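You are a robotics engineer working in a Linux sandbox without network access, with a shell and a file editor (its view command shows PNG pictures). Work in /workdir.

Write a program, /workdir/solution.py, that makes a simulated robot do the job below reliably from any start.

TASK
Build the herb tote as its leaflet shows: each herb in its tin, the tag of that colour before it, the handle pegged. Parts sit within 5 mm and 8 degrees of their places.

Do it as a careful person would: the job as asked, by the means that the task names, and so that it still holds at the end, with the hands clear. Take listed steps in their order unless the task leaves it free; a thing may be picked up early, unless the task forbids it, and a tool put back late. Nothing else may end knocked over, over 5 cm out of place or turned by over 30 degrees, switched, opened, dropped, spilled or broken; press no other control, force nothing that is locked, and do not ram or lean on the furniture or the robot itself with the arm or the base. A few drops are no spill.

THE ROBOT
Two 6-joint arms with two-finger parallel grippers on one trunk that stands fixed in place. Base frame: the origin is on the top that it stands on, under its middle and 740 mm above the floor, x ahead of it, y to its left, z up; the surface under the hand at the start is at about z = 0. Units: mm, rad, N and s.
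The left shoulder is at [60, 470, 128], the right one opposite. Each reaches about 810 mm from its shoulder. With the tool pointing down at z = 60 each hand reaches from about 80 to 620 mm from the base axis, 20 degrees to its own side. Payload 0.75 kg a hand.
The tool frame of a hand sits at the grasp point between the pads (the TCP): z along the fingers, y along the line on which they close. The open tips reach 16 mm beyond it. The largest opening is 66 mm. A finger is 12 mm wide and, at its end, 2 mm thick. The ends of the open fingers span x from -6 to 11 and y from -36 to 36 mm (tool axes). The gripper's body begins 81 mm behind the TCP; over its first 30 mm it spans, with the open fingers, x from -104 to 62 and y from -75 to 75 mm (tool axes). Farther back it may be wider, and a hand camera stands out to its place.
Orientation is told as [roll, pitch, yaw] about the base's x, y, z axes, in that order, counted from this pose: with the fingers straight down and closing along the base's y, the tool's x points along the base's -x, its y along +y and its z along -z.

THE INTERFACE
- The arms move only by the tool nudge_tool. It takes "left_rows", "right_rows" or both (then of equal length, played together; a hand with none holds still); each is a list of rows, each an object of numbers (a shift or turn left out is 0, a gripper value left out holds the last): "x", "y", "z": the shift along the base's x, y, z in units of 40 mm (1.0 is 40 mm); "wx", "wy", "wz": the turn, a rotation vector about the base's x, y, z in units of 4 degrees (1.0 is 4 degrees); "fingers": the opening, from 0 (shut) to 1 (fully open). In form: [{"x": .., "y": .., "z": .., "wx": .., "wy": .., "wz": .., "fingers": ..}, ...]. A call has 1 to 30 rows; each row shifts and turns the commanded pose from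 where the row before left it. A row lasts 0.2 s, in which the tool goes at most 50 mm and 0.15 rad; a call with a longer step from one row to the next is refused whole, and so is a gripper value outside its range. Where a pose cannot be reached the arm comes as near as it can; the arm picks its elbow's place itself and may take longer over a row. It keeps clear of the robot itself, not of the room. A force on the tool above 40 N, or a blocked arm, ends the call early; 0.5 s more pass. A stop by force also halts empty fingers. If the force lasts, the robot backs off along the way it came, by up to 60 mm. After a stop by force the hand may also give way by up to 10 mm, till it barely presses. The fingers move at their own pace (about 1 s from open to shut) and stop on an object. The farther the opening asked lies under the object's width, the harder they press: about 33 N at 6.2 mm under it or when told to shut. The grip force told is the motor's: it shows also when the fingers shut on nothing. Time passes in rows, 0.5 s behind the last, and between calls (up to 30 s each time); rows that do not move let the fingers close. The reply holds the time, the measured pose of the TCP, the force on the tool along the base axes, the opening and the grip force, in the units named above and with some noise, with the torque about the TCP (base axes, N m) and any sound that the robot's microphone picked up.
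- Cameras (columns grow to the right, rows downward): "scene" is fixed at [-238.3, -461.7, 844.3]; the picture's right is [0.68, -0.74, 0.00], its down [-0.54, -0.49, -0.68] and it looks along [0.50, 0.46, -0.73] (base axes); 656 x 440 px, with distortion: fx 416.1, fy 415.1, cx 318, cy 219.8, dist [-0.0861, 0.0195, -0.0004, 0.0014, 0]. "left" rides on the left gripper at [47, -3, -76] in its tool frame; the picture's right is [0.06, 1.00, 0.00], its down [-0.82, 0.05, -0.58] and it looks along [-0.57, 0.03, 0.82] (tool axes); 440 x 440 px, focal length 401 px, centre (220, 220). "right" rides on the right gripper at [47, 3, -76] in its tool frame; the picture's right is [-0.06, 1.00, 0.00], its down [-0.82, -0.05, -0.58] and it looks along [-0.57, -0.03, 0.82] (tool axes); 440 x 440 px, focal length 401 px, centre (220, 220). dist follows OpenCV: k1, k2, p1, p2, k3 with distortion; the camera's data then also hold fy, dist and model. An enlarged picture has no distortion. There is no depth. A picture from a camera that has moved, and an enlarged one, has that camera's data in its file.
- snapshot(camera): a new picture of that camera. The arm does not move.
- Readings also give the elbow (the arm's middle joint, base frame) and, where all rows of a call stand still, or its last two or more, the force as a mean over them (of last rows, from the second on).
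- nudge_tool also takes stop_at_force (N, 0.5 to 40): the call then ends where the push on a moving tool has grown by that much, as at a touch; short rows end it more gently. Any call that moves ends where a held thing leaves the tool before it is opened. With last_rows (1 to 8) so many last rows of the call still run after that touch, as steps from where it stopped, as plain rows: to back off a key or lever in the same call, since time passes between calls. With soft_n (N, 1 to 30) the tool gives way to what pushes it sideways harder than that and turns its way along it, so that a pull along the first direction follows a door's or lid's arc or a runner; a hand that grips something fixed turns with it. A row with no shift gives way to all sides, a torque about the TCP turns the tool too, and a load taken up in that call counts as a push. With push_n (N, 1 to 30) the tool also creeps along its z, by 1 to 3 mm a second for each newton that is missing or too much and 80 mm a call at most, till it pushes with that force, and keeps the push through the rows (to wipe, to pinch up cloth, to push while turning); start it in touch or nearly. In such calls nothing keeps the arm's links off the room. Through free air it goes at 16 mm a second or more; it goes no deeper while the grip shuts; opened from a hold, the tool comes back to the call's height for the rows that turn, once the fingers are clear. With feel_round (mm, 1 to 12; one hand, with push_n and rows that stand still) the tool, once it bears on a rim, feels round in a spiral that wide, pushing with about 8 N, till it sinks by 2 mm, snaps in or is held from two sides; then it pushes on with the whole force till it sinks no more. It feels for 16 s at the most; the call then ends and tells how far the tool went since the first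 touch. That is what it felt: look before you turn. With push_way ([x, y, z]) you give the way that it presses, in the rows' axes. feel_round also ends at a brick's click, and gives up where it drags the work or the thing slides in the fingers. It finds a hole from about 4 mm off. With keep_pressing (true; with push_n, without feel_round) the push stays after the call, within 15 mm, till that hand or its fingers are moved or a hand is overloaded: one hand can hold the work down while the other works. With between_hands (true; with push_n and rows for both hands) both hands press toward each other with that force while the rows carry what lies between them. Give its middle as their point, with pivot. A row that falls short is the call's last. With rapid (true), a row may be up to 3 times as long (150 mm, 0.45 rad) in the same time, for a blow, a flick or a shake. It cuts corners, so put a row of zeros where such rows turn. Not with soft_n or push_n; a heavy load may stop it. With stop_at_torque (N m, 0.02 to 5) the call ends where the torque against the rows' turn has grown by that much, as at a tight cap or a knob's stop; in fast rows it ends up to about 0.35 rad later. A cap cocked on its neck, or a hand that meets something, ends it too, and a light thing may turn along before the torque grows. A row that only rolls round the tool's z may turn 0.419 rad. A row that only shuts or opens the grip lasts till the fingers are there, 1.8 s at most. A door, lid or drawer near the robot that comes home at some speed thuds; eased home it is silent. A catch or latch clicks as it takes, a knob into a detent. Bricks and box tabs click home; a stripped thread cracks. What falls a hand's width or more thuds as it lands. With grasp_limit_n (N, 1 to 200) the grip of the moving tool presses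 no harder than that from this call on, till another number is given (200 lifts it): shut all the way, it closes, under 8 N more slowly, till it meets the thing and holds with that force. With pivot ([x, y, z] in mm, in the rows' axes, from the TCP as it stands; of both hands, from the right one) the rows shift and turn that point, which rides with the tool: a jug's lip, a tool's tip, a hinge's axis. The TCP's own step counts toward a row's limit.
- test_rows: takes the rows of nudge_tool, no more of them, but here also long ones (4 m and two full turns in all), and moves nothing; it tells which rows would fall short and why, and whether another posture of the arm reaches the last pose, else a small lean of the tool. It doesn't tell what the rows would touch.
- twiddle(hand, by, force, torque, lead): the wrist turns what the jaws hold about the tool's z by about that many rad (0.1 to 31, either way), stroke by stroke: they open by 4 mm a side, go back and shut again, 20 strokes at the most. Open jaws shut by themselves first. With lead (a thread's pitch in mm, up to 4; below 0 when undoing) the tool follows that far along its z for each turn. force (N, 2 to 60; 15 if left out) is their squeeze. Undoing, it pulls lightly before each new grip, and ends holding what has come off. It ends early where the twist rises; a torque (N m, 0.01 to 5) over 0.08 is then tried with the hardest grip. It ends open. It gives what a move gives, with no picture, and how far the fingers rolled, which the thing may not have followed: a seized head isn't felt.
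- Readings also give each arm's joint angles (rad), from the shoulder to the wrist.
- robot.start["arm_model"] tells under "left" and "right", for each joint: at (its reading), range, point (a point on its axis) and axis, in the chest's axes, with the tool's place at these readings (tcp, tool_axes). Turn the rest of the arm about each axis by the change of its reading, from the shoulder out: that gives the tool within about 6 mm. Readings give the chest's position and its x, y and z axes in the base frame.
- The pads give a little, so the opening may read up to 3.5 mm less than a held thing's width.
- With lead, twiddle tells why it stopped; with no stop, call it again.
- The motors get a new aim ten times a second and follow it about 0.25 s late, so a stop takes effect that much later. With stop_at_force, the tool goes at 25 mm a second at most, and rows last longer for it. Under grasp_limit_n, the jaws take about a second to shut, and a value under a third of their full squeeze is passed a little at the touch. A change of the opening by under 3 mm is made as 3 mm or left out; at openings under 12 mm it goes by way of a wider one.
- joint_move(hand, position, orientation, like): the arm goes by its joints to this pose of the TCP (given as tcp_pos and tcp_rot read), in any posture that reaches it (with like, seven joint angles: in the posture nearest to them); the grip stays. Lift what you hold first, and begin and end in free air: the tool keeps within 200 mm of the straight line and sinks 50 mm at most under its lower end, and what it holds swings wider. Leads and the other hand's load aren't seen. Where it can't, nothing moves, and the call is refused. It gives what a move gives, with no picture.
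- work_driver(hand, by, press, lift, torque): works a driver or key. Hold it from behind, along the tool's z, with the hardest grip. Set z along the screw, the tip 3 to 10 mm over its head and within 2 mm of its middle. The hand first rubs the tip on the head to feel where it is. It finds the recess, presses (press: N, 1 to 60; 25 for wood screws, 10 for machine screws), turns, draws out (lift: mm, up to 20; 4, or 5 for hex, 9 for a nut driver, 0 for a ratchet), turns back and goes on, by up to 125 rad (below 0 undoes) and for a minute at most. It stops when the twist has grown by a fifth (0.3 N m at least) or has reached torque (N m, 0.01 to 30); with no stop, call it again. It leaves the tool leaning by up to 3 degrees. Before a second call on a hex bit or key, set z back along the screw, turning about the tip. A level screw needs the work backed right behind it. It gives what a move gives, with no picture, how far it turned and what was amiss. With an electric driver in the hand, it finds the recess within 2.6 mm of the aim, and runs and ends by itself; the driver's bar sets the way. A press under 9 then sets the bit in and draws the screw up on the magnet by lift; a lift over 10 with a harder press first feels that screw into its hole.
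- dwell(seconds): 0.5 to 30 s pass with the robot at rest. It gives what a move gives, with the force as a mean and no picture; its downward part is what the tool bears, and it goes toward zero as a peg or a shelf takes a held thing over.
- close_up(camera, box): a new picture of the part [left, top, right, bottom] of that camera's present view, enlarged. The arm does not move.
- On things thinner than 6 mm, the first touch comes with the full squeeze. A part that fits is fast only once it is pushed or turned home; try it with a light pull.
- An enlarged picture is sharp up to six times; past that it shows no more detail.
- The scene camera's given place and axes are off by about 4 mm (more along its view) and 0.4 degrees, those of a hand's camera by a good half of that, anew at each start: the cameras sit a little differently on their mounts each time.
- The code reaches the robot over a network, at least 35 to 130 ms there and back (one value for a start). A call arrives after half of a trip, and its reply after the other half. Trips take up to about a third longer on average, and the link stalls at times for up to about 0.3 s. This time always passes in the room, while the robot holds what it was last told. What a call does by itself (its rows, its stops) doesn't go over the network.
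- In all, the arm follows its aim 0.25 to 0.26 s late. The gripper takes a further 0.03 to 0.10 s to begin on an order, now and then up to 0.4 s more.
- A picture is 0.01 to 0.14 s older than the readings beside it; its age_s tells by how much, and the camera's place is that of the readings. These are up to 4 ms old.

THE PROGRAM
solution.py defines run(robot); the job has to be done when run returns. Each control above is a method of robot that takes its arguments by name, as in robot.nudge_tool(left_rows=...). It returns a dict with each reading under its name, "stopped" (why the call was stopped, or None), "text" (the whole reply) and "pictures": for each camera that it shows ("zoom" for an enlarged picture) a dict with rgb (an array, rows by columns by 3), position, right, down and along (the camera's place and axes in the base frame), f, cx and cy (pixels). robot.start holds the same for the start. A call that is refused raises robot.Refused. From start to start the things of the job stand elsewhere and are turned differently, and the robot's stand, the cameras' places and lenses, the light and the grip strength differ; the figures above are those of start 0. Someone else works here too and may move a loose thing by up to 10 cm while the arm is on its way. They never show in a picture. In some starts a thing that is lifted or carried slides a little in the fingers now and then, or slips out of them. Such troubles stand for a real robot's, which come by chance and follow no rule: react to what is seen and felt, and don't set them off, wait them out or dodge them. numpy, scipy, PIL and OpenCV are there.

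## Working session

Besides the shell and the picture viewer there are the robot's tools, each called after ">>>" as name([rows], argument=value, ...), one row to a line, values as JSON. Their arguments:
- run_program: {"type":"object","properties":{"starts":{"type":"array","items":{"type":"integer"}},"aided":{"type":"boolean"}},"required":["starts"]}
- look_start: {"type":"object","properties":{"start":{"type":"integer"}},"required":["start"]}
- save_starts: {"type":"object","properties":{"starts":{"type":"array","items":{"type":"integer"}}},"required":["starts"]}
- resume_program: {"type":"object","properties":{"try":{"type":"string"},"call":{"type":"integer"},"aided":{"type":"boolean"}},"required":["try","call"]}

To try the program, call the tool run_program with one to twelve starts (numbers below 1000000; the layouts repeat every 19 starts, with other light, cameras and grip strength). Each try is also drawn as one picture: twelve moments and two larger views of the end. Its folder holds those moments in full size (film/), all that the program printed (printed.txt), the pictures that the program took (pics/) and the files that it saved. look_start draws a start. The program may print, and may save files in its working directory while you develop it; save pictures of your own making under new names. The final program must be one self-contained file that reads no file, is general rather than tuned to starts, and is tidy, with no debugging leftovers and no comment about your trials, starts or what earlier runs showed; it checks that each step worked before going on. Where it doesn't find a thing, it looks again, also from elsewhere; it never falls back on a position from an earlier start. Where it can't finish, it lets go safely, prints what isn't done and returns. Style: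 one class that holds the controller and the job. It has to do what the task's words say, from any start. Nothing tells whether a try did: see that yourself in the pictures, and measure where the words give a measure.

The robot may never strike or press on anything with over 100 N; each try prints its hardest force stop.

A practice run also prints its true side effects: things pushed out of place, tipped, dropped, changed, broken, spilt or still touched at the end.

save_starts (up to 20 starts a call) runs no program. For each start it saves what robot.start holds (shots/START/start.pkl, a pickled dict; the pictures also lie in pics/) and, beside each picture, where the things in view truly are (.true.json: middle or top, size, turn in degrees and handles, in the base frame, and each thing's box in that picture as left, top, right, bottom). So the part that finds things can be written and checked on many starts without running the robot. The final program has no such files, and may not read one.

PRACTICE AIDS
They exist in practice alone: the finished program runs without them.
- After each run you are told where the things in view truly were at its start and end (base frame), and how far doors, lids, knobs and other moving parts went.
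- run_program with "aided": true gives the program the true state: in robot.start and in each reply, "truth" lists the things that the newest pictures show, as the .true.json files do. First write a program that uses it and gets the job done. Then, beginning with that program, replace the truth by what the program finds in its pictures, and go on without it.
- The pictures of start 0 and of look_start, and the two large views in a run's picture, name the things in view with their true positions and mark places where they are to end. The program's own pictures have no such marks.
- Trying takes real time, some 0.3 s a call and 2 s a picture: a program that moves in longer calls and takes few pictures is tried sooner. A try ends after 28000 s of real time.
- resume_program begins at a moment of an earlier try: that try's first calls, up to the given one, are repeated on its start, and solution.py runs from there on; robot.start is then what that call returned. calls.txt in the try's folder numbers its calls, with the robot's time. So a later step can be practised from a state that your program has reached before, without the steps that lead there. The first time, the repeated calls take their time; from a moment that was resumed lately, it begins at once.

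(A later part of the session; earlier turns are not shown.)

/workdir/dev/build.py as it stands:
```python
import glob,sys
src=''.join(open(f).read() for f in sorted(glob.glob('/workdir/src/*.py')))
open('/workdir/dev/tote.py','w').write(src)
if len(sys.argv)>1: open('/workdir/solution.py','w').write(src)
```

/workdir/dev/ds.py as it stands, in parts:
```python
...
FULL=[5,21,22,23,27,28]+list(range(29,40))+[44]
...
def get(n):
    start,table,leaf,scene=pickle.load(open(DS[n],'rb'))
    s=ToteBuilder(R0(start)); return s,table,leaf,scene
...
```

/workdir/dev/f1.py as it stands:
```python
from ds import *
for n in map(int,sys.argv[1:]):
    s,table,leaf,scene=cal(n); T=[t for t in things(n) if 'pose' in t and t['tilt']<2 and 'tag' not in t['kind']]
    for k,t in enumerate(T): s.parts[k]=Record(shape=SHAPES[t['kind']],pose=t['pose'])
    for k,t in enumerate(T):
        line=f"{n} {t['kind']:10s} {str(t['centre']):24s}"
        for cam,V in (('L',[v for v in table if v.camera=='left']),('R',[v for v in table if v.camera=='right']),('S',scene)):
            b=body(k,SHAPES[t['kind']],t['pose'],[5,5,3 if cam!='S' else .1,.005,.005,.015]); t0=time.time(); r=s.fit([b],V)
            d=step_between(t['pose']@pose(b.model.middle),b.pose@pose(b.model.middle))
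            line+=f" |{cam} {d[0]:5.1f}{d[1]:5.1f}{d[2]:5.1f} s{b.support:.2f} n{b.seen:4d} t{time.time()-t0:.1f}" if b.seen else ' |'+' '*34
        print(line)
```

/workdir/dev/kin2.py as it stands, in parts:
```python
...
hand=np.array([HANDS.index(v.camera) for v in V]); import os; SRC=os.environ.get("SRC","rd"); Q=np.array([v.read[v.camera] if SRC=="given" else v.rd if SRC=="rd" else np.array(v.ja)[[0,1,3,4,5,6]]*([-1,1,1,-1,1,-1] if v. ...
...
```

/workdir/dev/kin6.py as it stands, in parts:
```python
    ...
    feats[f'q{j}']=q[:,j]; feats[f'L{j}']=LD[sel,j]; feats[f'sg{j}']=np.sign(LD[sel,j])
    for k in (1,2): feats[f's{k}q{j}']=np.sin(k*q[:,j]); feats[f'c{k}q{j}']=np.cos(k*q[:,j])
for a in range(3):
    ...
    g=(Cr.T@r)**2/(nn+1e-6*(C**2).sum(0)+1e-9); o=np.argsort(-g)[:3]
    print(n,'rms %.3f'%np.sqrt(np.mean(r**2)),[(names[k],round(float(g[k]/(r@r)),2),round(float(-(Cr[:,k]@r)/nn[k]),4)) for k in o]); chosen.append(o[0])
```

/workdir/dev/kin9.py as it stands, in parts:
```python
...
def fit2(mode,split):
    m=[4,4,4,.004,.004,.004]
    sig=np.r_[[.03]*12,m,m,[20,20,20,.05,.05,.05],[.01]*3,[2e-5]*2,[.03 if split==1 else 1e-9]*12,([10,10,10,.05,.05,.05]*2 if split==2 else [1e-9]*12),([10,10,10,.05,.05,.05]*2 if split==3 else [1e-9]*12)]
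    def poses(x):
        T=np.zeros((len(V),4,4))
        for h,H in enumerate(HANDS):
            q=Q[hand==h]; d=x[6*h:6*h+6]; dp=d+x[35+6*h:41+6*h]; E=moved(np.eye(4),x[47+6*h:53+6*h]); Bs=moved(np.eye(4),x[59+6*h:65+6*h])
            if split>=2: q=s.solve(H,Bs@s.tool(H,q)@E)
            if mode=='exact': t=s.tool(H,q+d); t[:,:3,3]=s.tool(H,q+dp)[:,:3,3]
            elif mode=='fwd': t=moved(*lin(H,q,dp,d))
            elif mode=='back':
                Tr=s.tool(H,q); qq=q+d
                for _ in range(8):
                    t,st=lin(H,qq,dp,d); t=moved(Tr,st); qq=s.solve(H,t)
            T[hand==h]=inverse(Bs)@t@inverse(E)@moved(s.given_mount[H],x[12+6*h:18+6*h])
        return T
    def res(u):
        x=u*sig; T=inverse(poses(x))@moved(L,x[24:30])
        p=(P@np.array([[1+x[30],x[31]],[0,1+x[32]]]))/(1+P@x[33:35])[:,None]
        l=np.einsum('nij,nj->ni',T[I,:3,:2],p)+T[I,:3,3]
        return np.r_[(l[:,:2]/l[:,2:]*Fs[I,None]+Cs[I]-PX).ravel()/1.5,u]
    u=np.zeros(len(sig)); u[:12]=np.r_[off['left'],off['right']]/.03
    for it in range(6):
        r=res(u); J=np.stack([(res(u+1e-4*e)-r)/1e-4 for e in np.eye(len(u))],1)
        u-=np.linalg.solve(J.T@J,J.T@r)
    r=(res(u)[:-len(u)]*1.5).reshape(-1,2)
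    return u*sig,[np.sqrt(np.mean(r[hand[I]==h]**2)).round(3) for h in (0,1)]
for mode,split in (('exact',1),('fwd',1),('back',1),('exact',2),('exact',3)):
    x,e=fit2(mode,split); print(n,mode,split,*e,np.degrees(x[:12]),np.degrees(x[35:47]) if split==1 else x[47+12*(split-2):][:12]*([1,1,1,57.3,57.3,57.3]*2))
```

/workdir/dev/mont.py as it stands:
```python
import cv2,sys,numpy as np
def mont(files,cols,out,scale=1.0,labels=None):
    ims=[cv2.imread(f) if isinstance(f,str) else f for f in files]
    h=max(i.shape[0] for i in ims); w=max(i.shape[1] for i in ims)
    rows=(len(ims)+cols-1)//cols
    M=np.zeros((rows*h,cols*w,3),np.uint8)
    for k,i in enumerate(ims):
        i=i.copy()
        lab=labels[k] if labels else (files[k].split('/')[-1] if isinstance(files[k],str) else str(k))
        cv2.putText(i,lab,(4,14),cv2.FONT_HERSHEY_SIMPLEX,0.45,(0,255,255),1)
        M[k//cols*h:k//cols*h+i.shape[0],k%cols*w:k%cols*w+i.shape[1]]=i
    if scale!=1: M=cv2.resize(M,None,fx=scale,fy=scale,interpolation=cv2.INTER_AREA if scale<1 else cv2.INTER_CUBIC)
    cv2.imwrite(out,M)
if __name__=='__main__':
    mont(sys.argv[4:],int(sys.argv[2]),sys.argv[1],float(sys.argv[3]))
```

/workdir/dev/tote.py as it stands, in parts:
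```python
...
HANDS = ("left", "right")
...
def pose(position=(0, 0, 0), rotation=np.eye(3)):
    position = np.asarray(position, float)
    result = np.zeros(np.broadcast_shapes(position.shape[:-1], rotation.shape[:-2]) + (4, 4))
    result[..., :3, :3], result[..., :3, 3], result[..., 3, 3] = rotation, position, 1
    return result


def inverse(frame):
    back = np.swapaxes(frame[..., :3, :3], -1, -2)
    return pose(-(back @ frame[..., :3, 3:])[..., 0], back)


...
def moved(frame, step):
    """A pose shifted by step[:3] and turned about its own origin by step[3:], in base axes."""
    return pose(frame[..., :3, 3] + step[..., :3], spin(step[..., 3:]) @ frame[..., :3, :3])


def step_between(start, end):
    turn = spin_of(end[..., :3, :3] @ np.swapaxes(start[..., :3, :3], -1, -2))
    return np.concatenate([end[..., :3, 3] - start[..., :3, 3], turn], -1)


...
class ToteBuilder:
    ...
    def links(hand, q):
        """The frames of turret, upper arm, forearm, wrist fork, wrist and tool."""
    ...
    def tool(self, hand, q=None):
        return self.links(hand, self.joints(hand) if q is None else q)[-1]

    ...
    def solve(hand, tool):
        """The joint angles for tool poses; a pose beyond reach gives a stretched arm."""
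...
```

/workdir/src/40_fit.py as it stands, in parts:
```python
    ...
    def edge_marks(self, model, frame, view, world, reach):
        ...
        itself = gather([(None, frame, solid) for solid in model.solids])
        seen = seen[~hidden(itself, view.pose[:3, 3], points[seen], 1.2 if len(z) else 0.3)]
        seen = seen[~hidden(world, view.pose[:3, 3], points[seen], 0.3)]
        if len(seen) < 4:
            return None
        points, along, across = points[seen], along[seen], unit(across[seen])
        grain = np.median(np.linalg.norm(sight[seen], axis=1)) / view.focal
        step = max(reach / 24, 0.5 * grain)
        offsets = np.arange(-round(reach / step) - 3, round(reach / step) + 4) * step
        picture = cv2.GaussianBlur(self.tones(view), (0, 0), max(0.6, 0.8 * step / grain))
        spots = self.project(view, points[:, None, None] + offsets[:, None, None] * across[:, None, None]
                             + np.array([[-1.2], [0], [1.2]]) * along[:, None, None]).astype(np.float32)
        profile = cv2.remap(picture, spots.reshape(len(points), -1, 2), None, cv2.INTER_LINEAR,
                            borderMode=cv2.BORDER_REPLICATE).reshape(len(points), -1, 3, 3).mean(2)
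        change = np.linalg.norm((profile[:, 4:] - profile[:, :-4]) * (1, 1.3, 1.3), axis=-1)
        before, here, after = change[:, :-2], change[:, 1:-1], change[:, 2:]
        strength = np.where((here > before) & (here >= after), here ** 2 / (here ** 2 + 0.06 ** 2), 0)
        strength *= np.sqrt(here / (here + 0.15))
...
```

```bash
cd /workdir; python3 - <<'EOF'
s=open('src/40_fit.py').read()
s=s.replace("""        offsets = np.arange(-round(reach / step) - 3, round(reach / step) + 4) * step
""","""        half = max(round(reach / step), 4) + 3
        offsets = np.arange(-half, half + 1) * step
""")
open('src/40_fit.py','w').write(s)
EOF
python3 dev/build.py; cd dev; OMP_NUM_THREADS=1 python3 f1.py 21 27 33
```

```text
21 floor      [284.0, 0.0, 18.0]       |L   4.8  0.4  2.9 s0.74 n1911 t0.2 |R   5.5  1.1  3.4 s0.73 n1992 t0.2 |S   6.5 -1.7 -0.0 s0.67 n1054 t0.2
21 holder     [183.0, 273.0, 8.0]      |L   4.9  1.0  1.0 s0.76 n 998 t0.2 |R   6.5  3.0 -0.6 s0.77 n 231 t0.1 |S   4.7  0.6  0.0 s0.75 n 485 t0.1
21 board      [469.0, 410.0, 115.0]    |L   3.8  0.9  2.4 s0.61 n 603 t0.2 |R   4.4  0.1  1.1 s0.60 n  37 t0.1 |S   5.7 -0.2  0.0 s0.53 n 518 t0.1
21 slat       [397.0, -18.0, 22.0]     |L   5.6  0.9  2.9 s0.69 n 528 t0.1 |R   5.9  1.3  3.7 s0.67 n 559 t0.1 |S   6.4 -0.7  0.0 s0.64 n 297 t0.1
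21 board      [469.0, 345.0, 115.0]    |L   3.8  1.3  2.9 s0.60 n 737 t0.2 |R   4.4 -0.2  1.1 s0.57 n  72 t0.1 |S   5.4 -0.3  0.0 s0.53 n 434 t0.1
21 slat       [437.0, -17.0, 22.0]     |L   5.6  1.0  2.9 s0.78 n 532 t0.1 |R   5.9  1.5  3.4 s0.77 n 567 t0.1 |S   6.4 -0.6  0.0 s0.59 n 363 t0.1
21 chives     [521.0, -257.0, 74.0]    |L   6.0 -2.7  1.9 s0.77 n  20 t0.1 |R   5.1  2.2  5.2 s0.71 n 138 t0.1 |S   5.7 -1.0  0.0 s0.76 n 127 t0.1
21 blue tin   [255.0, -416.0, 40.0]    |                                   |R   4.8  1.5  4.7 s0.66 n 461 t0.1 |S   4.5 -0.7  0.0 s0.72 n 171 t0.1
21 handle     [477.0, -16.0, 26.0]     |L   5.6  1.0  2.5 s0.80 n 609 t0.1 |R   7.3  3.2  1.1 s0.69 n 677 t0.1 |S   6.6 -0.8  0.0 s0.64 n 406 t0.1
21 peg        [490.0, 203.0, 20.0]     |L   5.3  0.8  3.0 s0.73 n 155 t0.1 |R   6.9  2.6  2.2 s0.70 n  68 t0.1 |S   5.6 -0.6  0.0 s0.72 n 137 t0.1
21 sage       [82.0, -110.0, 66.0]     |L   4.6 -1.6  0.3 s0.77 n  42 t0.1 |R   5.1  1.6  2.6 s0.78 n  90 t0.1 |S   2.6  1.9  0.0 s0.91 n  18 t0.1
21 peg        [360.0, 142.0, 20.0]     |L   5.1  0.7  3.0 s0.68 n 128 t0.1 |R   5.9  3.1  1.1 s0.69 n  97 t0.1 |S   5.1  0.2  0.0 s0.67 n 148 t0.1
21 yellow tin [137.0, 64.0, 40.0]      |L   4.2  0.7  1.2 s0.71 n 203 t0.1 |R   5.5  0.6  2.2 s0.72 n 102 t0.1 |S   3.0  1.0  0.0 s0.75 n 238 t0.1
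21 pink tin   [163.0, -269.0, 40.0]    |L   4.6 -1.6  0.2 s0.82 n  30 t0.1 |R   5.4  1.7  3.1 s0.64 n 296 t0.1 |S   4.7 -0.6  0.0 s0.75 n 102 t0.1
27 floor      [195.0, 14.0, 18.0]      |L  -4.6 -1.3 -1.3 s0.78 n1640 t0.2 |R  -6.5 -1.4 -3.9 s0.57 n1873 t0.2 |S  -3.1 -1.3 -0.0 s0.74 n1213 t0.2
27 holder     [256.0, 340.0, 8.0]      |L  -2.1 -1.9 -0.8 s0.80 n1420 t0.2 |R  -4.2 -4.5 -4.7 s0.70 n 301 t0.1 |S  -0.0 -3.1 -0.0 s0.73 n 607 t0.1
27 board      [469.0, 410.0, 115.0]    |L  -2.4 -3.4  1.0 s0.64 n 575 t0.2 |                                   |S  -0.3 -3.8  0.0 s0.56 n 298 t0.1
27 slat       [364.0, -5.0, 22.0]      |L  -4.3 -2.5 -0.2 s0.74 n 637 t0.2 |R  -5.5 -3.8 -3.1 s0.57 n 636 t0.1 |S  -3.0 -2.9 -0.0 s0.74 n 577 t0.1
27 board      [469.0, 345.0, 115.0]    |L  -2.6 -3.4  0.5 s0.62 n 717 t0.2 |                                   |S  -0.2 -3.8  0.0 s0.51 n 287 t0.1
27 slat       [404.0, -4.0, 22.0]      |L  -4.0 -2.6 -0.3 s0.82 n 603 t0.1 |R  -4.9 -3.6 -2.1 s0.69 n 624 t0.1 |S  -2.8 -3.1 -0.0 s0.80 n 595 t0.1
27 chives     [417.0, -391.0, 74.0]    |                                   |R -10.2 -3.1 -1.3 s0.71 n 153 t0.1 |S  -4.7 -2.1 -0.0 s0.88 n 126 t0.1
27 basil      [314.0, -507.0, 63.0]    |                                   |R -11.0  2.2 -0.7 s0.49 n  94 t0.1 |S  -5.2 -1.2 -0.0 s0.89 n  68 t0.1
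27 blue tin   [139.0, -316.0, 40.0]    |L  -5.1  0.1  0.0 s0.59 n  13 t0.1 |R  -9.7 -1.6  0.4 s0.59 n 234 t0.1 |S  -4.9  0.7 -0.0 s0.74 n 186 t0.1
27 handle     [444.0, -2.0, 26.0]      |L  -3.6 -4.0 -1.4 s0.80 n 643 t0.1 |R  -3.1 -2.7 -5.7 s0.65 n 669 t0.1 |S  -2.9 -3.8 -0.0 s0.72 n 653 t0.1
27 peg        [577.0, 239.0, 20.0]     |L  -2.7 -4.1  1.7 s0.76 n 116 t0.1 |                                   |                                  
27 sage       [570.0, -305.0, 66.0]    |L  -4.4 -2.5 -0.0 s0.88 n  32 t0.1 |R -10.2 -4.5  1.9 s0.70 n 171 t0.1 |S  -3.9 -3.2  0.0 s0.86 n  86 t0.1
27 peg        [174.0, 248.0, 20.0]     |L  -2.4 -1.8  2.2 s0.73 n 136 t0.1 |R  -4.8 -0.8 -0.4 s0.63 n  50 t0.1 |                                  
27 yellow tin [257.0, -331.0, 40.0]    |L  -5.2  0.1 -0.6 s0.86 n  38 t0.1 |R  -9.9 -1.7 -1.0 s0.58 n 436 t0.1 |S  -4.9 -1.0 -0.0 s0.77 n 241 t0.1
33 floor      [279.0, 101.0, 18.0]     |L   1.0  1.7  2.2 s0.75 n2114 t0.2 |R   1.7  2.3  2.2 s0.75 n1566 t0.2 |S   1.5  0.8 -0.0 s0.68 n 704 t0.2
33 holder     [269.0, 435.0, 8.0]      |L   0.2  1.8  1.2 s0.75 n1339 t0.2 |R  -0.2  0.2 -0.3 s0.73 n 201 t0.1 |S   1.3  1.6 -0.0 s0.75 n 959 t0.1
33 board      [468.0, 508.0, 115.0]    |L   0.0  2.4  1.4 s0.66 n 472 t0.1 |R  -0.9  0.6  0.2 s0.68 n  16 t0.1 |S   1.0  2.1 -0.0 s0.62 n 404 t0.1
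33 slat       [407.0, 94.0, 22.0]      |L   1.1  1.3  2.1 s0.69 n 636 t0.2 |R   1.8  1.6  1.8 s0.64 n 463 t0.1 |S   2.0  0.2  0.0 s0.66 n 379 t0.1
33 board      [464.0, 443.0, 115.0]    |L   0.3  2.3  1.6 s0.61 n 503 t0.2 |R  -1.2  0.8  0.4 s0.47 n  66 t0.1 |S   1.7  2.0 -0.0 s0.65 n 464 t0.1
33 slat       [447.0, 88.0, 22.0]      |L   0.6  1.8  2.2 s0.81 n 642 t0.2 |R   1.3  2.3  1.0 s0.78 n 437 t0.1 |S   1.7  0.1 -0.0 s0.79 n 384 t0.1
33 chives     [79.0, -183.0, 74.0]     |L   0.6  0.3  0.1 s0.80 n  42 t0.1 |R  -0.1  3.1  0.2 s0.78 n  91 t0.1 |S   1.0  0.2  0.0 s0.85 n 103 t0.1
33 basil      [396.0, -289.0, 63.0]    |L   1.0 -0.8  0.6 s0.85 n  14 t0.1 |R   1.3  3.2  1.5 s0.70 n 149 t0.1 |S   2.2 -1.0  0.0 s0.80 n 146 t0.1
33 blue tin   [526.0, -252.0, 40.0]    |                                   |R   0.6  1.3  2.5 s0.70 n 356 t0.1 |S   2.0 -1.3  0.0 s0.81 n 154 t0.1
33 handle     [486.0, 82.0, 26.0]      |L   1.4  1.8  1.4 s0.75 n 668 t0.1 |R   1.9  2.9  0.8 s0.78 n 579 t0.1 |S   2.3  0.4 -0.0 s0.67 n 404 t0.1
33 sage       [488.0, -152.0, 66.0]    |L   2.2 -0.2  1.6 s0.79 n  73 t0.1 |R   1.7  2.3  2.5 s0.79 n 143 t0.1 |S   2.5 -0.9  0.0 s0.84 n 156 t0.1
33 peg        [478.0, 576.0, 20.0]     |L   0.6  2.2  2.2 s0.69 n 150 t0.1 |                                   |S   2.6  1.2  0.0 s0.72 n 147 t0.1
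33 yellow tin [328.0, -144.0, 40.0]    |L   0.5  1.2  2.0 s0.72 n 132 t0.1 |R   0.8  1.9  1.2 s0.68 n 343 t0.1 |S   1.0 -0.0  0.0 s0.76 n 241 t0.1
```

```bash
cd /workdir/dev; python3 - <<'EOF'
from ds import *
for n in FULL:
    s,table,leaf,scene=get(n); st=s.robot.start; line=f"{n} {st['chest position']} {np.array(st['chest axes'])[0,1:]*1e3}"
    for h in HANDS:
        ja=np.array(st[h+'_joint angles'])[[0,1,3,4,5,6]]*([-1,1,1,-1,1,-1] if h=='left' else 1)
        line+=f" | {step_between(s.tool(h,ja),s.tool(h))[:3].round(1)} el {(np.array(st[h+'_elbow'])-s.links(h,s.read[h])[2][:3,3]).round(1)}"
    print(line)
print(json.dumps(st['arm_model']['left'])[:1500])
EOF
```

```text
5 [-0.0, -0.1, 128.0] [0. 0.] | [ 0.4 -0.4  0.3] el [0.3 0.5 0.4] | [-0.  -0.3 -0.2] el [ 0.5  0.1 -0.5]
21 [-0.0, 0.2, 128.2] [0.4 0. ] | [-0.5  0.   0.2] el [ 0.2 -0.3  0.5] | [0.  0.3 0.2] el [-0.1 -0.   0.1]
22 [-0.1, -0.0, 128.0] [0. 0.] | [ 0.5  0.  -0. ] el [ 0.4 -0.4  0.3] | [ 0.5  0.1 -0.3] el [-0.3  0.   0. ]
23 [0.1, -0.1, 127.7] [0.4 0. ] | [ 0.4  0.2 -0.6] el [-0.3  0.1  0. ] | [0.2 0.2 0.3] el [-0.1  0.4  0.2]
27 [-0.0, 0.0, 128.1] [0.4 0. ] | [0.1 0.5 0.1] el [ 0.3 -0.  -0.2] | [ 0.6 -0.  -0. ] el [-0.   0.5  0.4]
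28 [0.1, 0.0, 128.2] [0. 0.] | [-0.4  0.2  0.3] el [ 0.5 -0.5  0. ] | [0.2 0.1 0.3] el [ 0.9  0.1 -0.3]
29 [0.1, -0.1, 128.1] [0.4 0. ] | [0.1 0.  0.1] el [ 0.1 -0.3 -0.1] | [-0.2  0.3  0.8] el [-0.3  0.6 -0.2]
30 [-0.0, 0.1, 127.8] [0.4 0. ] | [-0.3  0.1  0. ] el [ 0.1  0.2 -0.2] | [0.2 0.5 0.5] el [ 0.1 -0.4  0.4]
31 [0.0, -0.1, 127.9] [0. 0.] | [ 0.1 -0.  -0.2] el [-0.2 -0.3 -0.3] | [ 0.   0.  -0.3] el [-0.  -0.5 -0. ]
32 [0.0, -0.1, 127.9] [0.4 0. ] | [-0.3  0.2 -0.2] el [-0.6 -0.3  0.5] | [ 0.2 -0.1 -0.2] el [-0.4 -0.3  0.5]
33 [-0.0, 0.1, 128.1] [0. 0.] | [-0.2 -0.1  0.2] el [ 0.3  0.1 -0.1] | [0.  0.1 0. ] el [ 0.1 -0.1 -0.3]
34 [-0.0, -0.0, 128.0] [0. 0.] | [ 0.5  0.2 -0.1] el [0.4 0.1 0.5] | [-0.2  0.1  0.9] el [ 0.1  0.4 -0.4]
35 [-0.1, -0.1, 128.0] [0. 0.] | [ 0.4 -0.1  0.1] el [ 0.6 -0.4 -0.1] | [-0.2 -0.1 -0.1] el [ 0.2  0.  -0.2]
36 [-0.1, -0.0, 128.1] [0. 0.] | [-0.  -0.3  0.1] el [-0.1  0.1  0.1] | [0.1 0.2 1. ] el [-0.4  0.7  0.3]
37 [-0.0, 0.1, 128.0] [0. 0.] | [-0.1 -0.2 -0.6] el [ 0.4 -0.4  0.2] | [ 0.1 -0.5 -0.4] el [0.3 0.4 0.1]
38 [0.1, 0.2, 128.0] [0. 0.] | [-0.  -0.4  0.5] el [-0.4 -0.2  0.2] | [0.4 0.1 0.2] el [-0.1 -1.   1.5]
39 [0.2, 0.2, 128.1] [0. 0.] | [-0.2 -0.3 -0.5] el [0.4 0.1 0.3] | [-0.  -0.1  0.2] el [ 0.8 -0.1 -0.3]
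44 [-0.1, 0.1, 127.9] [0.4 0. ] | [-0.2 -0.1 -0.3] el [ 0. -0.  0.] | [ 0.1 -0.1 -0.5] el [ 0.  -0.3 -0.1]
{"at": [0.85539, -0.0555, 0.0, 1.39661, 0.00035, 1.81497, 0.85347], "range": [[-3.05433, 3.05433], [-1.81514, 1.22173], [0.0, 0.0], [0.03491, 3.10669], [-3.05433, 3.05433], [-1.8326, 2.19911], [-3.05433, 3.05433]], "point": [[60.0, 470.0, -48.0], [60.0, 470.0, 0.0], [60.0, 470.0, 0.0], [88.1, 437.7, 302.9], [215.8, 290.7, 348.4], [279.7, 217.2, 371.2], [278.6, 218.3, 266.5]], "axis": [[0.0, 0.0, -1.0], [0.7549, 0.6559, 0.0], [0.0, 0.0, 0.0], [0.7549, 0.6559, 0.0], [-0.6386, 0.735, -0.2278], [0.7549, 0.6558, -0.0004], [0.0097, -0.0106, 0.9999]], "slides": [false, false, false, false, false, false, false], "tcp": [277.8, 219.3, 171.5], "tool_axes": [[-1.0, 0.0012, 0.0089], [0.0013, 0.9999, 0.0106], [-0.0089, 0.0106, -0.9999]]}
```

```bash
cd /workdir/dev; export OMP_NUM_THREADS=1; python3 - <<'EOF'
s=open('kin9.py').read()
s=s.replace("([10,10,10,.05,.05,.05]*2 if split==3 else [1e-9]*12)]","([10,10,10,.05,.05,.05]*2 if split in(3,5) else [10,10,10,1e-9,1e-9,1e-9]*2 if split==6 else [1e-9]*12),([10,10,10,.05,.05,.05]*2 if split>=4 else [1e-9]*12)]")
s=s.replace("T[hand==h]=inverse(Bs)@t","T[hand==h]=moved(np.eye(4),x[71+6*h:77+6*h])@inverse(Bs)@t")
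s=s[:s.index("for mode,split in")]+'''for mode,split in (('exact',0),('exact',4),('exact',6),('exact',5)):
    x,e=fit2(mode,split); k=np.array([1,1,1,57.3,57.3,57.3]*2); print(n,mode,split,*e,np.degrees(x[:12]),'\\n   pre',x[59:71]*k,'post',x[71:83]*k)
'''
open('kin10.py','w').write(s)
EOF
(SRC=given python3 kin10.py 27 > /tmp/o0 2>&1 & SRC=given python3 kin10.py 37 > /tmp/o1 2>&1; wait); cat /tmp/o0 /tmp/o1; python3 f1.py 37 38 | cut -c1-150
```

```text
27 exact 0 0.325 0.861 [ 0.25 -0.08 -0.23 -1.63  0.69  2.64 -2.43 -0.62  0.23  4.54  2.87 -2.88] 
   pre [-0. -0.  0.  0. -0. -0. -0.  0. -0. -0.  0.  0.] post [-0.  0. -0. -0.  0.  0. -0. -0.  0.  0. -0. -0.]
27 exact 4 0.261 0.73 [-0.38 -0.25 -0.21 -1.62  0.71  2.66 -1.25  0.32  0.05  4.64  2.88 -2.8 ] 
   pre [ 0. -0. -0. -0.  0. -0.  0. -0. -0.  0.  0.  0.] post [-2.21  0.12 -1.95 -0.16  0.09  0.44  3.51 -0.18  2.92  0.63 -0.46 -1.09]
27 exact 6 0.206 0.426 [-0.49 -0.25 -0.14 -1.63  0.71  2.7  -1.28  0.37  0.25  4.69  2.85 -2.36] 
   pre [ 4.54  2.44  1.57 -0.    0.    0.    8.4  -2.87  0.98  0.   -0.   -0.  ] post [-2.55  1.18 -0.89 -0.11  0.2   0.44  4.   -1.2   1.89  0.47 -0.7  -0.94]
27 exact 5 0.196 0.37 [-0.46 -0.24 -0.14 -1.63  0.71  2.7  -1.24  0.23  0.28  4.63  2.84 -2.33] 
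   pre [-0.45 -1.05  7.24 -0.5   1.15  0.22  1.85  1.57 13.49  1.84 -1.39  1.39] post [-2.35  1.18 -0.97 -0.12  0.16  0.43  3.78 -1.23  1.89  0.46 -0.57 -0.96]
37 exact 0 1.036 0.295 [ 0.32  0.28  0.38  1.58  3.22 -1.03  1.78  0.25  0.01 -2.05 -1.52 -1.12] 
   pre [-0. -0. -0. -0. -0.  0. -0. -0. -0.  0.  0. -0.] post [-0. -0. -0.  0.  0. -0.  0.  0.  0. -0. -0.  0.]
37 exact 4 1.025 0.271 [ 0.43  0.23  0.4   1.55  3.22 -1.35  1.04  0.21  0.02 -2.06 -1.52 -0.92] 
   pre [ 0.  0.  0. -0.  0. -0. -0. -0. -0. -0. -0. -0.] post [ 2.5   1.95 -1.72  0.32 -0.06 -0.3  -3.   -1.87  1.4  -0.41  0.16  0.68]
37 exact 6 0.519 0.236 [ 0.54  0.22  0.38  1.63  3.21 -0.95  0.93  0.2   0.05 -2.06 -1.52 -1.  ] 
   pre [ 8.79 -0.76 -0.59  0.   -0.   -0.   -3.16  1.71 -1.31 -0.    0.    0.  ] post [ 2.36 -0.71 -0.78  0.1   0.03 -0.14 -3.03  0.72  0.42 -0.27  0.11  0.6 ]
37 exact 5 0.45 0.231 [ 0.55  0.19  0.42  1.62  3.2  -0.86  0.92  0.21  0.05 -2.07 -1.52 -1.  ] 
   pre [ 3.93  6.62 -8.61  0.95 -1.71 -1.97 -0.21 -0.84 -6.77 -0.66 -0.02 -0.21] post [ 2.4  -1.06 -0.3   0.02  0.03 -0.12 -3.07  1.08 -0.03 -0.21  0.09  0.6 ]
37 floor      [196.0, 10.0, 18.0]      |L  -3.0 -0.6 -4.7 s0.74 n1438 t0.2 |R  -3.6  0.6 -4.1 s0.74 n1468 t0.2 |S   0.3  1.2 -0.0 s0.71 n1740 t0.2
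37 holder     [243.0, 370.0, 8.0]      |L  -9.7  1.2 -5.4 s0.75 n1483 t0.2 |R  -9.0 -1.1 -1.5 s0.77 n  89 t0.1 |S  -5.2  0.5 -0.0 s0.73 n 892 t0.1
37 slat       [395.0, -17.0, 22.0]     |L  -3.9 -0.5 -2.9 s0.71 n 424 t0.1 |R  -4.1  2.0 -3.5 s0.66 n 630 t0.2 |S  -2.0  2.1 -0.0 s0.69 n 676 t0.2
37 board      [469.0, 345.0, 115.0]    |L  -7.8  5.3 -5.4 s0.61 n 728 t0.2 |R  -8.3  0.8 -1.3 s0.65 n  34 t0.1 |S  -5.4  2.1 -0.0 s0.59 n 661 t0.1
37 slat       [435.0, -16.0, 22.0]     |L  -3.7  2.6 -3.4 s0.81 n 445 t0.1 |R  -3.7  4.7 -4.5 s0.78 n 594 t0.1 |S  -2.0  2.9 -0.0 s0.80 n 718 t0.2
37 chives     [503.0, -317.0, 74.0]    |                                   |R   3.2  5.6 -2.7 s0.78 n 180 t0.1 |S   2.9  4.6  0.0 s0.80 n 113 t0.1
37 basil      [406.0, -505.0, 63.0]    |                                   |R   4.4  2.8  0.6 s0.74 n 119 t0.1 |S   4.6  3.2  0.0 s0.84 n  72 t0.1
37 blue tin   [323.0, -361.0, 40.0]    |L   1.9  1.7 -0.7 s0.81 n  10 t0.1 |R   2.9  2.7 -4.5 s0.64 n 332 t0.1 |S   3.3  2.5  0.0 s0.80 n 143 t0.1
37 handle     [475.0, -15.0, 26.0]     |L  -3.5  3.2 -4.2 s0.80 n 537 t0.1 |R  -3.4 -0.9 -3.9 s0.72 n 597 t0.2 |S  -1.8  3.8 -0.0 s0.75 n 802 t0.1
37 peg        [344.0, 101.0, 20.0]     |L  -4.7  1.4 -2.5 s0.72 n 190 t0.1 |R  -5.3  2.7 -2.7 s0.74 n 140 t0.1 |S  -2.3  1.0 -0.0 s0.72 n 128 t0.1
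37 sage       [407.0, -290.0, 66.0]    |L   1.0  1.8 -0.8 s0.85 n  15 t0.1 |R   1.9  3.3 -2.1 s0.74 n 164 t0.1 |S   2.3  2.8  0.0 s0.81 n 167 t0.1
37 peg        [561.0, 258.0, 20.0]     |L  -7.2  5.4 -2.1 s0.59 n 142 t0.1 |                                   |S  -5.0  2.3 -0.0 s0.73 n  64 t0.1
37 pink tin   [134.0, -250.0, 40.0]    |L  -0.8 -0.2  0.1 s0.83 n   9 t0.1 |R   2.0 -0.9 -2.4 s0.71 n 215 t0.1 |S   2.5 -0.5  0.0 s0.71 n 197 t0.1
38 floor      [254.0, 60.0, 18.0]      |L  -3.1  0.6  0.1 s0.70 n2167 t0.3 |R  -2.3  1.6 -1.3 s0.79 n1736 t0.2 |S  -0.9  2.3 -0.0 s0.69 n1677 t0.2
38 holder     [219.0, 385.0, 8.0]      |L  -3.8  0.7 -0.6 s0.67 n1263 t0.2 |R  -3.3 -0.6 -1.7 s0.83 n 159 t0.1 |S  -1.7  0.8 -0.0 s0.69 n 380 t0.1
38 board      [443.0, 460.0, 115.0]    |L  -4.1  0.4  0.0 s0.63 n 541 t0.2 |R  -2.5 -0.8 -1.0 s0.60 n  50 t0.1 |S  -1.8  0.5 -0.0 s0.58 n 480 t0.1
38 slat       [372.0, 6.0, 22.0]       |L  -3.1  0.7  0.2 s0.61 n 670 t0.2 |R  -2.8  0.5 -0.8 s0.67 n 623 t0.2 |S  -1.8  0.5 -0.0 s0.63 n 668 t0.2
38 board      [451.0, 395.0, 115.0]    |L  -3.6  0.5 -0.1 s0.60 n 666 t0.2 |R  -2.5 -1.2 -1.2 s0.70 n  68 t0.1 |S  -1.6  1.0 -0.0 s0.58 n 608 t0.1
38 slat       [412.0, 5.0, 22.0]       |L  -3.2 -0.0 -0.1 s0.74 n 656 t0.1 |R  -2.5  1.0 -2.6 s0.81 n 666 t0.2 |S  -2.1  1.0 -0.0 s0.76 n 687 t0.2
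38 chives     [403.0, -223.0, 74.0]    |L  -2.6 -0.9 -0.7 s0.55 n  24 t0.1 |R  -4.0  0.0  0.9 s0.78 n 180 t0.1 |S  -1.7  1.4 -0.0 s0.62 n 102 t0.1
38 basil      [281.0, -380.0, 63.0]    |L  -2.2  0.6 -0.5 s0.77 n  37 t0.1 |R  -4.6  0.8  0.5 s0.72 n 165 t0.1 |S  -0.0  1.2  0.0 s0.51 n  18 t0.1
38 blue tin   [371.0, -388.0, 40.0]    |                                   |R  -4.8  0.3  1.0 s0.77 n 360 t0.1 |S  -2.8  1.6 -0.0 s0.77 n 210 t0.1
38 handle     [452.0, 3.0, 26.0]       |L  -2.9  0.6 -0.9 s0.78 n 672 t0.2 |R  -2.8  0.8 -1.8 s0.79 n 654 t0.2 |S  -2.0  1.3 -0.0 s0.74 n 793 t0.2
38 peg        [554.0, 412.0, 20.0]     |L  -2.7  1.4  0.6 s0.69 n  67 t0.1 |                                   |S  -1.3  1.0 -0.0 s0.66 n 150 t0.1
38 sage       [321.0, -272.0, 66.0]    |L  -0.6  1.2 -0.5 s0.48 n  42 t0.1 |R  -3.6  0.3  1.3 s0.78 n 136 t0.1 |S  -0.7  1.6  0.0 s0.73 n 150 t0.1
38 peg        [55.0, 311.0, 20.0]      |L  -3.3  0.8 -0.4 s0.60 n  69 t0.1 |R  -1.0  1.3  0.3 s0.86 n  50 t0.1 |                                  
38 yellow tin [601.0, -251.0, 40.0]    |L  -2.6 -0.3 -0.7 s0.74 n  24 t0.1 |R  -4.6  0.4  1.4 s0.80 n 354 t0.1 |S  -2.3  2.0  0.0 s0.76 n 191 t0.1
```

```bash
cd /workdir/dev; export OMP_NUM_THREADS=1; cat > kin11.py <<'EOF'
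import sys; sys.argv=[sys.argv[0],sys.argv[1]]
from kin2 import *
def lin(H,q,d):
    fr=s.links(H,q); p=fr[5][:,:3,3]; st=np.zeros((len(q),6))
    for j,k in enumerate((2,1,1,2,1,2)):
        a=fr[j][:,:3,k]; st+=d[j]*np.c_[np.cross(a,p-fr[j][:,:3,3]),a]
    return st
def model(mode,H,q,d,c,e):
    T=s.tool(H,q); B=pose(SHOULDER[H])@moved(np.eye(4),c)@pose(-SHOULDER[H])
    if mode=='rigid': return s.tool(H,s.solve(H,B@T)+d)
    if mode=='local': return s.tool(H,s.solve(H,moved(T,c))+d)
    if mode=='after': return moved(s.tool(H,q+d),c)
    if mode=='toolpre': return s.tool(H,s.solve(H,moved(T,c)@moved(np.eye(4),e))+d)
    if mode=='fwd': return moved(T,lin(H,q,d)+c)
    if mode=='back':
        t=s.tool(H,q+d)
        for _ in range(8): t=moved(T,lin(H,s.solve(H,t),d)+c)
        return t
def fit2(mode,rot):
    m=[4,4,4,.004,.004,.004]
    sig=np.r_[[.03]*12,m,m,[20,20,20,.05,.05,.05],[.01]*3,[2e-5]*2,([10]*3+[.03 if rot else 1e-9]*3)*2,([10]*3+[.03]*3)*2]
    def res(u):
        x=u*sig; T=np.zeros((len(V),4,4))
        for h,H in enumerate(HANDS): T[hand==h]=model(mode,H,Q[hand==h],x[6*h:6*h+6],x[35+6*h:41+6*h],x[47+6*h:53+6*h])@moved(s.given_mount[H],x[12+6*h:18+6*h])
        T=inverse(T)@moved(L,x[24:30])
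        p=(P@np.array([[1+x[30],x[31]],[0,1+x[32]]]))/(1+P@x[33:35])[:,None]
        l=np.einsum('nij,nj->ni',T[I,:3,:2],p)+T[I,:3,3]
        return np.r_[(l[:,:2]/l[:,2:]*Fs[I,None]+Cs[I]-PX).ravel()/1.5,u]
    u=np.zeros(len(sig)); u[:12]=np.r_[off['left'],off['right']]/.03
    for it in range(6):
        r=res(u); J=np.stack([(res(u+1e-4*e)-r)/1e-4 for e in np.eye(len(u))],1)
        u-=np.linalg.solve(J.T@J,J.T@r)
    r=(res(u)[:-len(u)]*1.5).reshape(-1,2)
    return u*sig,[np.sqrt(np.mean(r[hand[I]==h]**2)).round(3) for h in (0,1)]
if __name__=='__main__':
  for mode,rot in (('rigid',0),('rigid',1),('local',1),('after',1),('toolpre',1),('fwd',1),('back',1)):
    x,e=fit2(mode,rot); k=np.array([1,1,1,57.3,57.3,57.3]*2); print(n,mode,rot,*e,np.degrees(x[:12]),'\n      c',x[35:47]*k,'leaf',x[24:27],x[47:]*k if mode=='toolpre' else '')
EOF
(SRC=given python3 kin11.py 27 > /tmp/o0 2>&1 & SRC=given python3 kin11.py 37 > /tmp/o1 2>&1; wait); cat /tmp/o0 /tmp/o1
```

```text
27 rigid 0 0.307 0.467 [-0.1  -0.25 -0.09 -1.63  0.69  2.29 -2.14  0.02  0.31  4.64  2.85 -2.52] 
      c [ 7.4   2.45 -7.95  0.    0.    0.    8.06 -2.94  1.1   0.   -0.   -0.  ] leaf [ 6.22  0.96 -9.9 ] 
27 rigid 1 0.207 0.391 [ 0.15 -0.24 -0.15 -1.63  0.71  2.73 -0.95  0.33  0.26  4.66  2.85 -2.4 ] 
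      c [ 4.09  2.35  2.56  0.02  0.05  0.15  9.81 -2.48  0.38  0.72 -0.76 -0.95] leaf [5.23 3.87 1.73] 
27 local 1 0.245 0.45 [ 0.18 -0.24 -0.12 -1.64  0.7   2.49 -1.98  0.03  0.34  4.64  2.86 -2.38] 
      c [ 5.75  1.72 -5.57 -0.04  0.06 -0.14  8.48 -3.42  2.46  0.1  -0.19 -0.08] leaf [ 6.08  1.84 -7.15] 
27 after 1 0.263 0.698 [ 0.31 -0.25 -0.21 -1.64  0.71  2.42 -1.86  0.17  0.03  4.87  2.86 -2.12] 
      c [-2.06  2.73 -3.64 -0.07 -0.02 -0.11  2.23 -3.8   4.78 -0.37 -0.6   0.17] leaf [-0.72  4.31 -4.58] 
27 toolpre 1 0.241 0.419 [ 0.2  -0.23 -0.1  -1.53  0.69  1.31 -2.05  0.02  0.34  4.55  2.83 -1.22] 
      c [ 9.09  1.99 -8.57 -0.22  0.21 -0.1  11.25 -2.25 -0.76  0.11 -0.08 -0.09] leaf [  9.41   2.12 -10.57] [ 3.08 -0.93 -9.56  0.41 -0.03  1.31  2.41 -0.16 -4.61 -0.07  0.07 -1.22]
27 fwd 1 0.323 0.849 [ 4.09 -0.38 -0.19 -1.67  0.68  2.02  1.94  0.16 -0.02  5.05  2.82 -0.86] 
      c [-31.46  -2.21  -4.72  -0.09  -0.16  -0.08  35.11  -7.69   5.81  -0.85  -0.97   0.26] leaf [-14.61  39.62  -4.36] 
27 back 1 0.267 0.632 [ 0.24 -0.17 -0.15 -1.57  0.74  2.71 -1.78 -0.1   0.39  4.5   2.85  0.6 ] 
      c [ 2.91  4.59 -4.87 -0.07  0.17 -0.1   7.74 -1.71  0.58  0.2  -0.1  -0.03] leaf [ 4.    4.25 -6.39] 
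37 rigid 0 0.523 0.243 [-0.2   0.22  0.38  1.65  3.21 -0.79  0.84  0.25  0.04 -2.06 -1.52 -1.11] 
      c [ 9.29 -1.4  -1.05  0.   -0.    0.   -2.79  2.64 -0.93 -0.    0.    0.  ] leaf [ 6.03 -7.1   1.76] 
37 rigid 1 0.459 0.248 [-0.21  0.18  0.45  1.61  3.19 -1.06  0.48  0.24  0.04 -2.05 -1.51 -0.89] 
      c [15.28  0.88  1.62  0.56 -1.53 -0.21  2.9   1.37 -2.13  0.06 -1.39  0.48] leaf [ 7.09 -7.87 17.03] 
37 local 1 0.48 0.213 [-0.32  0.26  0.32  1.55  3.21 -1.    0.78  0.25  0.06 -2.08 -1.51 -1.17] 
      c [ 9.   -0.96 -1.43  0.34 -0.13  0.07 -3.43  3.11 -1.63  0.17  0.05  0.07] leaf [ 4.96 -7.05  1.15] 
37 after 1 0.883 0.254 [ 0.11  0.31  0.23  1.32  3.26 -1.41  1.31  0.19  0.03 -2.03 -1.52 -1.12] 
      c [ 2.37 -1.33 -0.25  0.8  -0.47 -0.12 -2.33  1.95 -0.58  0.07 -0.08  0.12] leaf [-0.22 -2.38  3.26] 
37 toolpre 1 0.471 0.213 [-0.31  0.25  0.33  1.54  3.2  -0.51  0.81  0.24  0.07 -2.09 -1.51 -0.6 ] 
      c [ 8.91 -0.43 -1.91  0.37 -0.15  0.07 -3.07  3.39 -2.    0.19  0.06  0.06] leaf [ 4.93 -6.31  0.84] [ 1.3   0.48 -1.78 -0.05  0.29 -0.51  0.41 -0.08 -0.2   0.08 -0.03 -0.6 ]
37 fwd 1 0.873 0.31 [-0.43  0.36  0.22  1.42  3.26 -1.49  0.81  0.27 -0.02 -1.98 -1.51 -1.42] 
      c [ 6.62 -0.43 -0.21  0.66 -0.34 -0.12 -7.02  2.26 -0.29 -0.05 -0.11  0.13] leaf [ 1.54 -7.19  1.94] 
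37 back 1 0.555 0.217 [-0.3   0.23  0.35  1.51  3.19  0.28  0.72  0.21  0.08 -2.13 -1.51 -1.16] 
      c [ 9.78 -1.61  0.83  0.41 -0.16  0.03 -2.56  2.65 -0.24  0.26  0.11  0.08] leaf [ 6.36 -8.05  3.41] 
```

```bash
cd /workdir/dev; export OMP_NUM_THREADS=1; cat > kin12.py <<'EOF'
import sys; sys.argv=[sys.argv[0],sys.argv[1]]
from kin11 import *
x,e=fit2('rigid',0); h=int(np.argmax(e)); H=HANDS[h]; sel=hand==h
def resid(x,dq=0,pre=None,post=None):
    T=s.tool(H,Q[sel]); T=pose(x[35+6*h:38+6*h])@T
    if pre is not None: T=pre(T)
    T=s.tool(H,s.solve(H,T)+x[6*h:6*h+6]+dq)
    if post is not None: T=post(T)
    T=inverse(T@moved(s.given_mount[H],x[12+6*h:18+6*h]))@moved(L,x[24:30]); idx=np.cumsum(sel)-1; m=sel[I]
    p=(P[m]@np.array([[1+x[30],x[31]],[0,1+x[32]]]))/(1+P[m]@x[33:35])[:,None]
    l=np.einsum('nij,nj->ni',T[idx[I[m]],:3,:2],p)+T[idx[I[m]],:3,3]
    return (l[:,:2]/l[:,2:]*Fs[I[m],None]+Cs[I[m]]-PX[m]).ravel()
r0=resid(x); row=np.repeat((np.cumsum(sel)-1)[I[sel[I]]],2)
per=np.sqrt(np.bincount(row,r0**2)/np.bincount(row)); o=np.argsort(-per)[:6]; print(np.c_[Q[sel],per][o],np.median(per))
base=list(range(6*h,6*h+6))+list(range(12+6*h,18+6*h))+list(range(24,35))+list(range(35+6*h,38+6*h))
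eps=lambda k:1e-8 if k in(33,34) else 1e-5
B=np.stack([(resid(x+eps(k)*np.eye(len(x))[k])-r0)/eps(k) for k in base],1)
dirs={f'j{j}':(resid(x,1e-5*np.eye(6)[j])-r0)/1e-5 for j in range(6)}
for k in range(6):
    dirs[f'tool{k}']=(resid(x,0,pre=lambda T:T@moved(np.eye(4),1e-5*np.eye(6)[k]))-r0)/1e-5
    dirs[f'base{k}']=(resid(x,0,pre=lambda T:moved(T,1e-5*np.eye(6)[k]))-r0)/1e-5
    dirs[f'rig{k}']=(resid(x,0,pre=lambda T:pose(SHOULDER[H])@moved(np.eye(4),1e-5*np.eye(6)[k])@pose(-SHOULDER[H])@T)-r0)/1e-5
q=Q[sel]; T=s.tool(H,q); feats={'1':np.ones(len(q))}
for j in range(6):
    feats[f'q{j}']=q[:,j]; feats[f'L{j}']=LD[sel,j]; feats[f'sg{j}']=np.sign(LD[sel,j])
    for k in (1,2): feats[f's{k}q{j}']=np.sin(k*q[:,j]); feats[f'c{k}q{j}']=np.cos(k*q[:,j])
for a in range(3):
    feats[f'p{a}']=T[:,a,3]/500
    for b in range(3): feats[f'R{a}{b}']=T[:,a,b]
names=[];cols=[]
for a,d in dirs.items():
    for b,f in feats.items(): names.append((a,b)); cols.append(d*f[row])
C=np.array(cols).T; chosen=[]
for it in range(5):
    A=np.c_[B,C[:,chosen]]; Qm=np.linalg.qr(A/np.linalg.norm(A,axis=0))[0]; r=r0-Qm@(Qm.T@r0); Cr=C-Qm@(Qm.T@C); nn=(Cr**2).sum(0)
    g=(Cr.T@r)**2/(nn+1e-8*(C**2).sum(0)+1e-9); o=np.argsort(-g)[:4]
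    print(n,'rms %.3f'%np.sqrt(np.mean(r**2)),[(names[k],round(float(g[k]/(r@r)),2),round(float(-(Cr[:,k]@r)/nn[k]),4)) for k in o]); chosen.append(o[0])
EOF
(SRC=given python3 kin12.py 27 > /tmp/o0 2>&1 & SRC=given python3 kin12.py 37 > /tmp/o1 2>&1; wait); cat /tmp/o0 /tmp/o1
```

```text
[[ 0.69 -0.61  2.46  2.8   0.41  0.27  1.31]
 [ 0.91 -0.54  2.4  -2.78  0.41 -0.43  0.92]
 [ 0.79 -0.42  1.84  0.67  0.55  1.65  0.87]
 [ 0.64  0.59  0.55  0.62  1.21  1.88  0.84]
 [ 1.18 -0.55  2.24 -1.87  0.44 -1.51  0.83]
 [ 1.16 -0.2   1.91 -0.61  0.25  2.61  0.83]] 0.3185375481036429
27 rms 0.426 [(('j2', 'L4'), 0.49, -0.0029), (('j1', 'L4'), 0.44, -0.0039), (('j2', 'c1q3'), 0.44, -0.0018), (('rig4', 'L4'), 0.4, -0.0052)]
27 rms 0.304 [(('rig3', '1'), 0.13, 0.0184), (('rig3', 'sg1'), 0.13, 0.0184), (('rig3', 'sg2'), 0.13, 0.0184), (('j4', 'L4'), 0.09, 0.0015)]
27 rms 0.284 [(('rig4', 'sg1'), 0.23, -0.023), (('rig4', '1'), 0.23, -0.023), (('rig4', 'sg2'), 0.23, -0.023), (('rig4', 'L1'), 0.1, -0.0004)]
27 rms 0.249 [(('j2', 'q1'), 0.1, -0.0021), (('j2', 's1q1'), 0.1, -0.0021), (('j2', 'L1'), 0.09, -0.0003), (('base3', 'c1q0'), 0.08, -0.0027)]
27 rms 0.236 [(('base5', 'q3'), 0.12, 0.0005), (('j0', 'q3'), 0.1, 0.0003), (('rig5', 'q3'), 0.1, 0.0003), (('rig5', 'q4'), 0.1, 0.0005)]
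[[-0.94 -0.95  2.38 -0.26  0.54 -1.46  1.61]
 [-0.03  0.35  0.51 -1.15  1.97 -1.35  1.39]
 [-0.67 -0.87  2.58  2.58  0.26  0.35  1.35]
 [-1.44 -0.96  2.54  1.52  0.57  2.44  1.24]
 [-0.71  0.26  0.58 -0.07  1.33 -2.74  0.82]
 [-0.72  0.34  0.63  0.23  1.99  0.45  0.72]] 0.29366600655335395
37 rms 0.514 [(('j2', 'L4'), 0.33, -0.0033), (('j2', 'c1q3'), 0.28, -0.002), (('j4', 's1q4'), 0.27, 0.0044), (('j1', 'L4'), 0.26, -0.0042)]
37 rms 0.420 [(('base3', 'L2'), 0.26, 0.0018), (('base3', 'sg2'), 0.21, 0.0057), (('base3', '1'), 0.21, 0.0057), (('rig3', '1'), 0.17, 0.0222)]
37 rms 0.361 [(('j4', 'L4'), 0.09, 0.0018), (('j4', 'q2'), 0.09, -0.001), (('j4', 's1q4'), 0.08, 0.002), (('j4', 'c2q4'), 0.08, -0.0007)]
37 rms 0.345 [(('j4', 'c2q4'), 0.07, -0.0006), (('j4', 'L2'), 0.07, -0.0009), (('j4', 's1q4'), 0.07, 0.0017), (('base4', 'q2'), 0.06, -0.0011)]
37 rms 0.332 [(('tool4', 's1q4'), 0.07, 0.0021), (('j1', 'p0'), 0.07, 0.0034), (('rig3', 'p0'), 0.07, 0.0041), (('rig2', 'p0'), 0.06, -2.196)]
```

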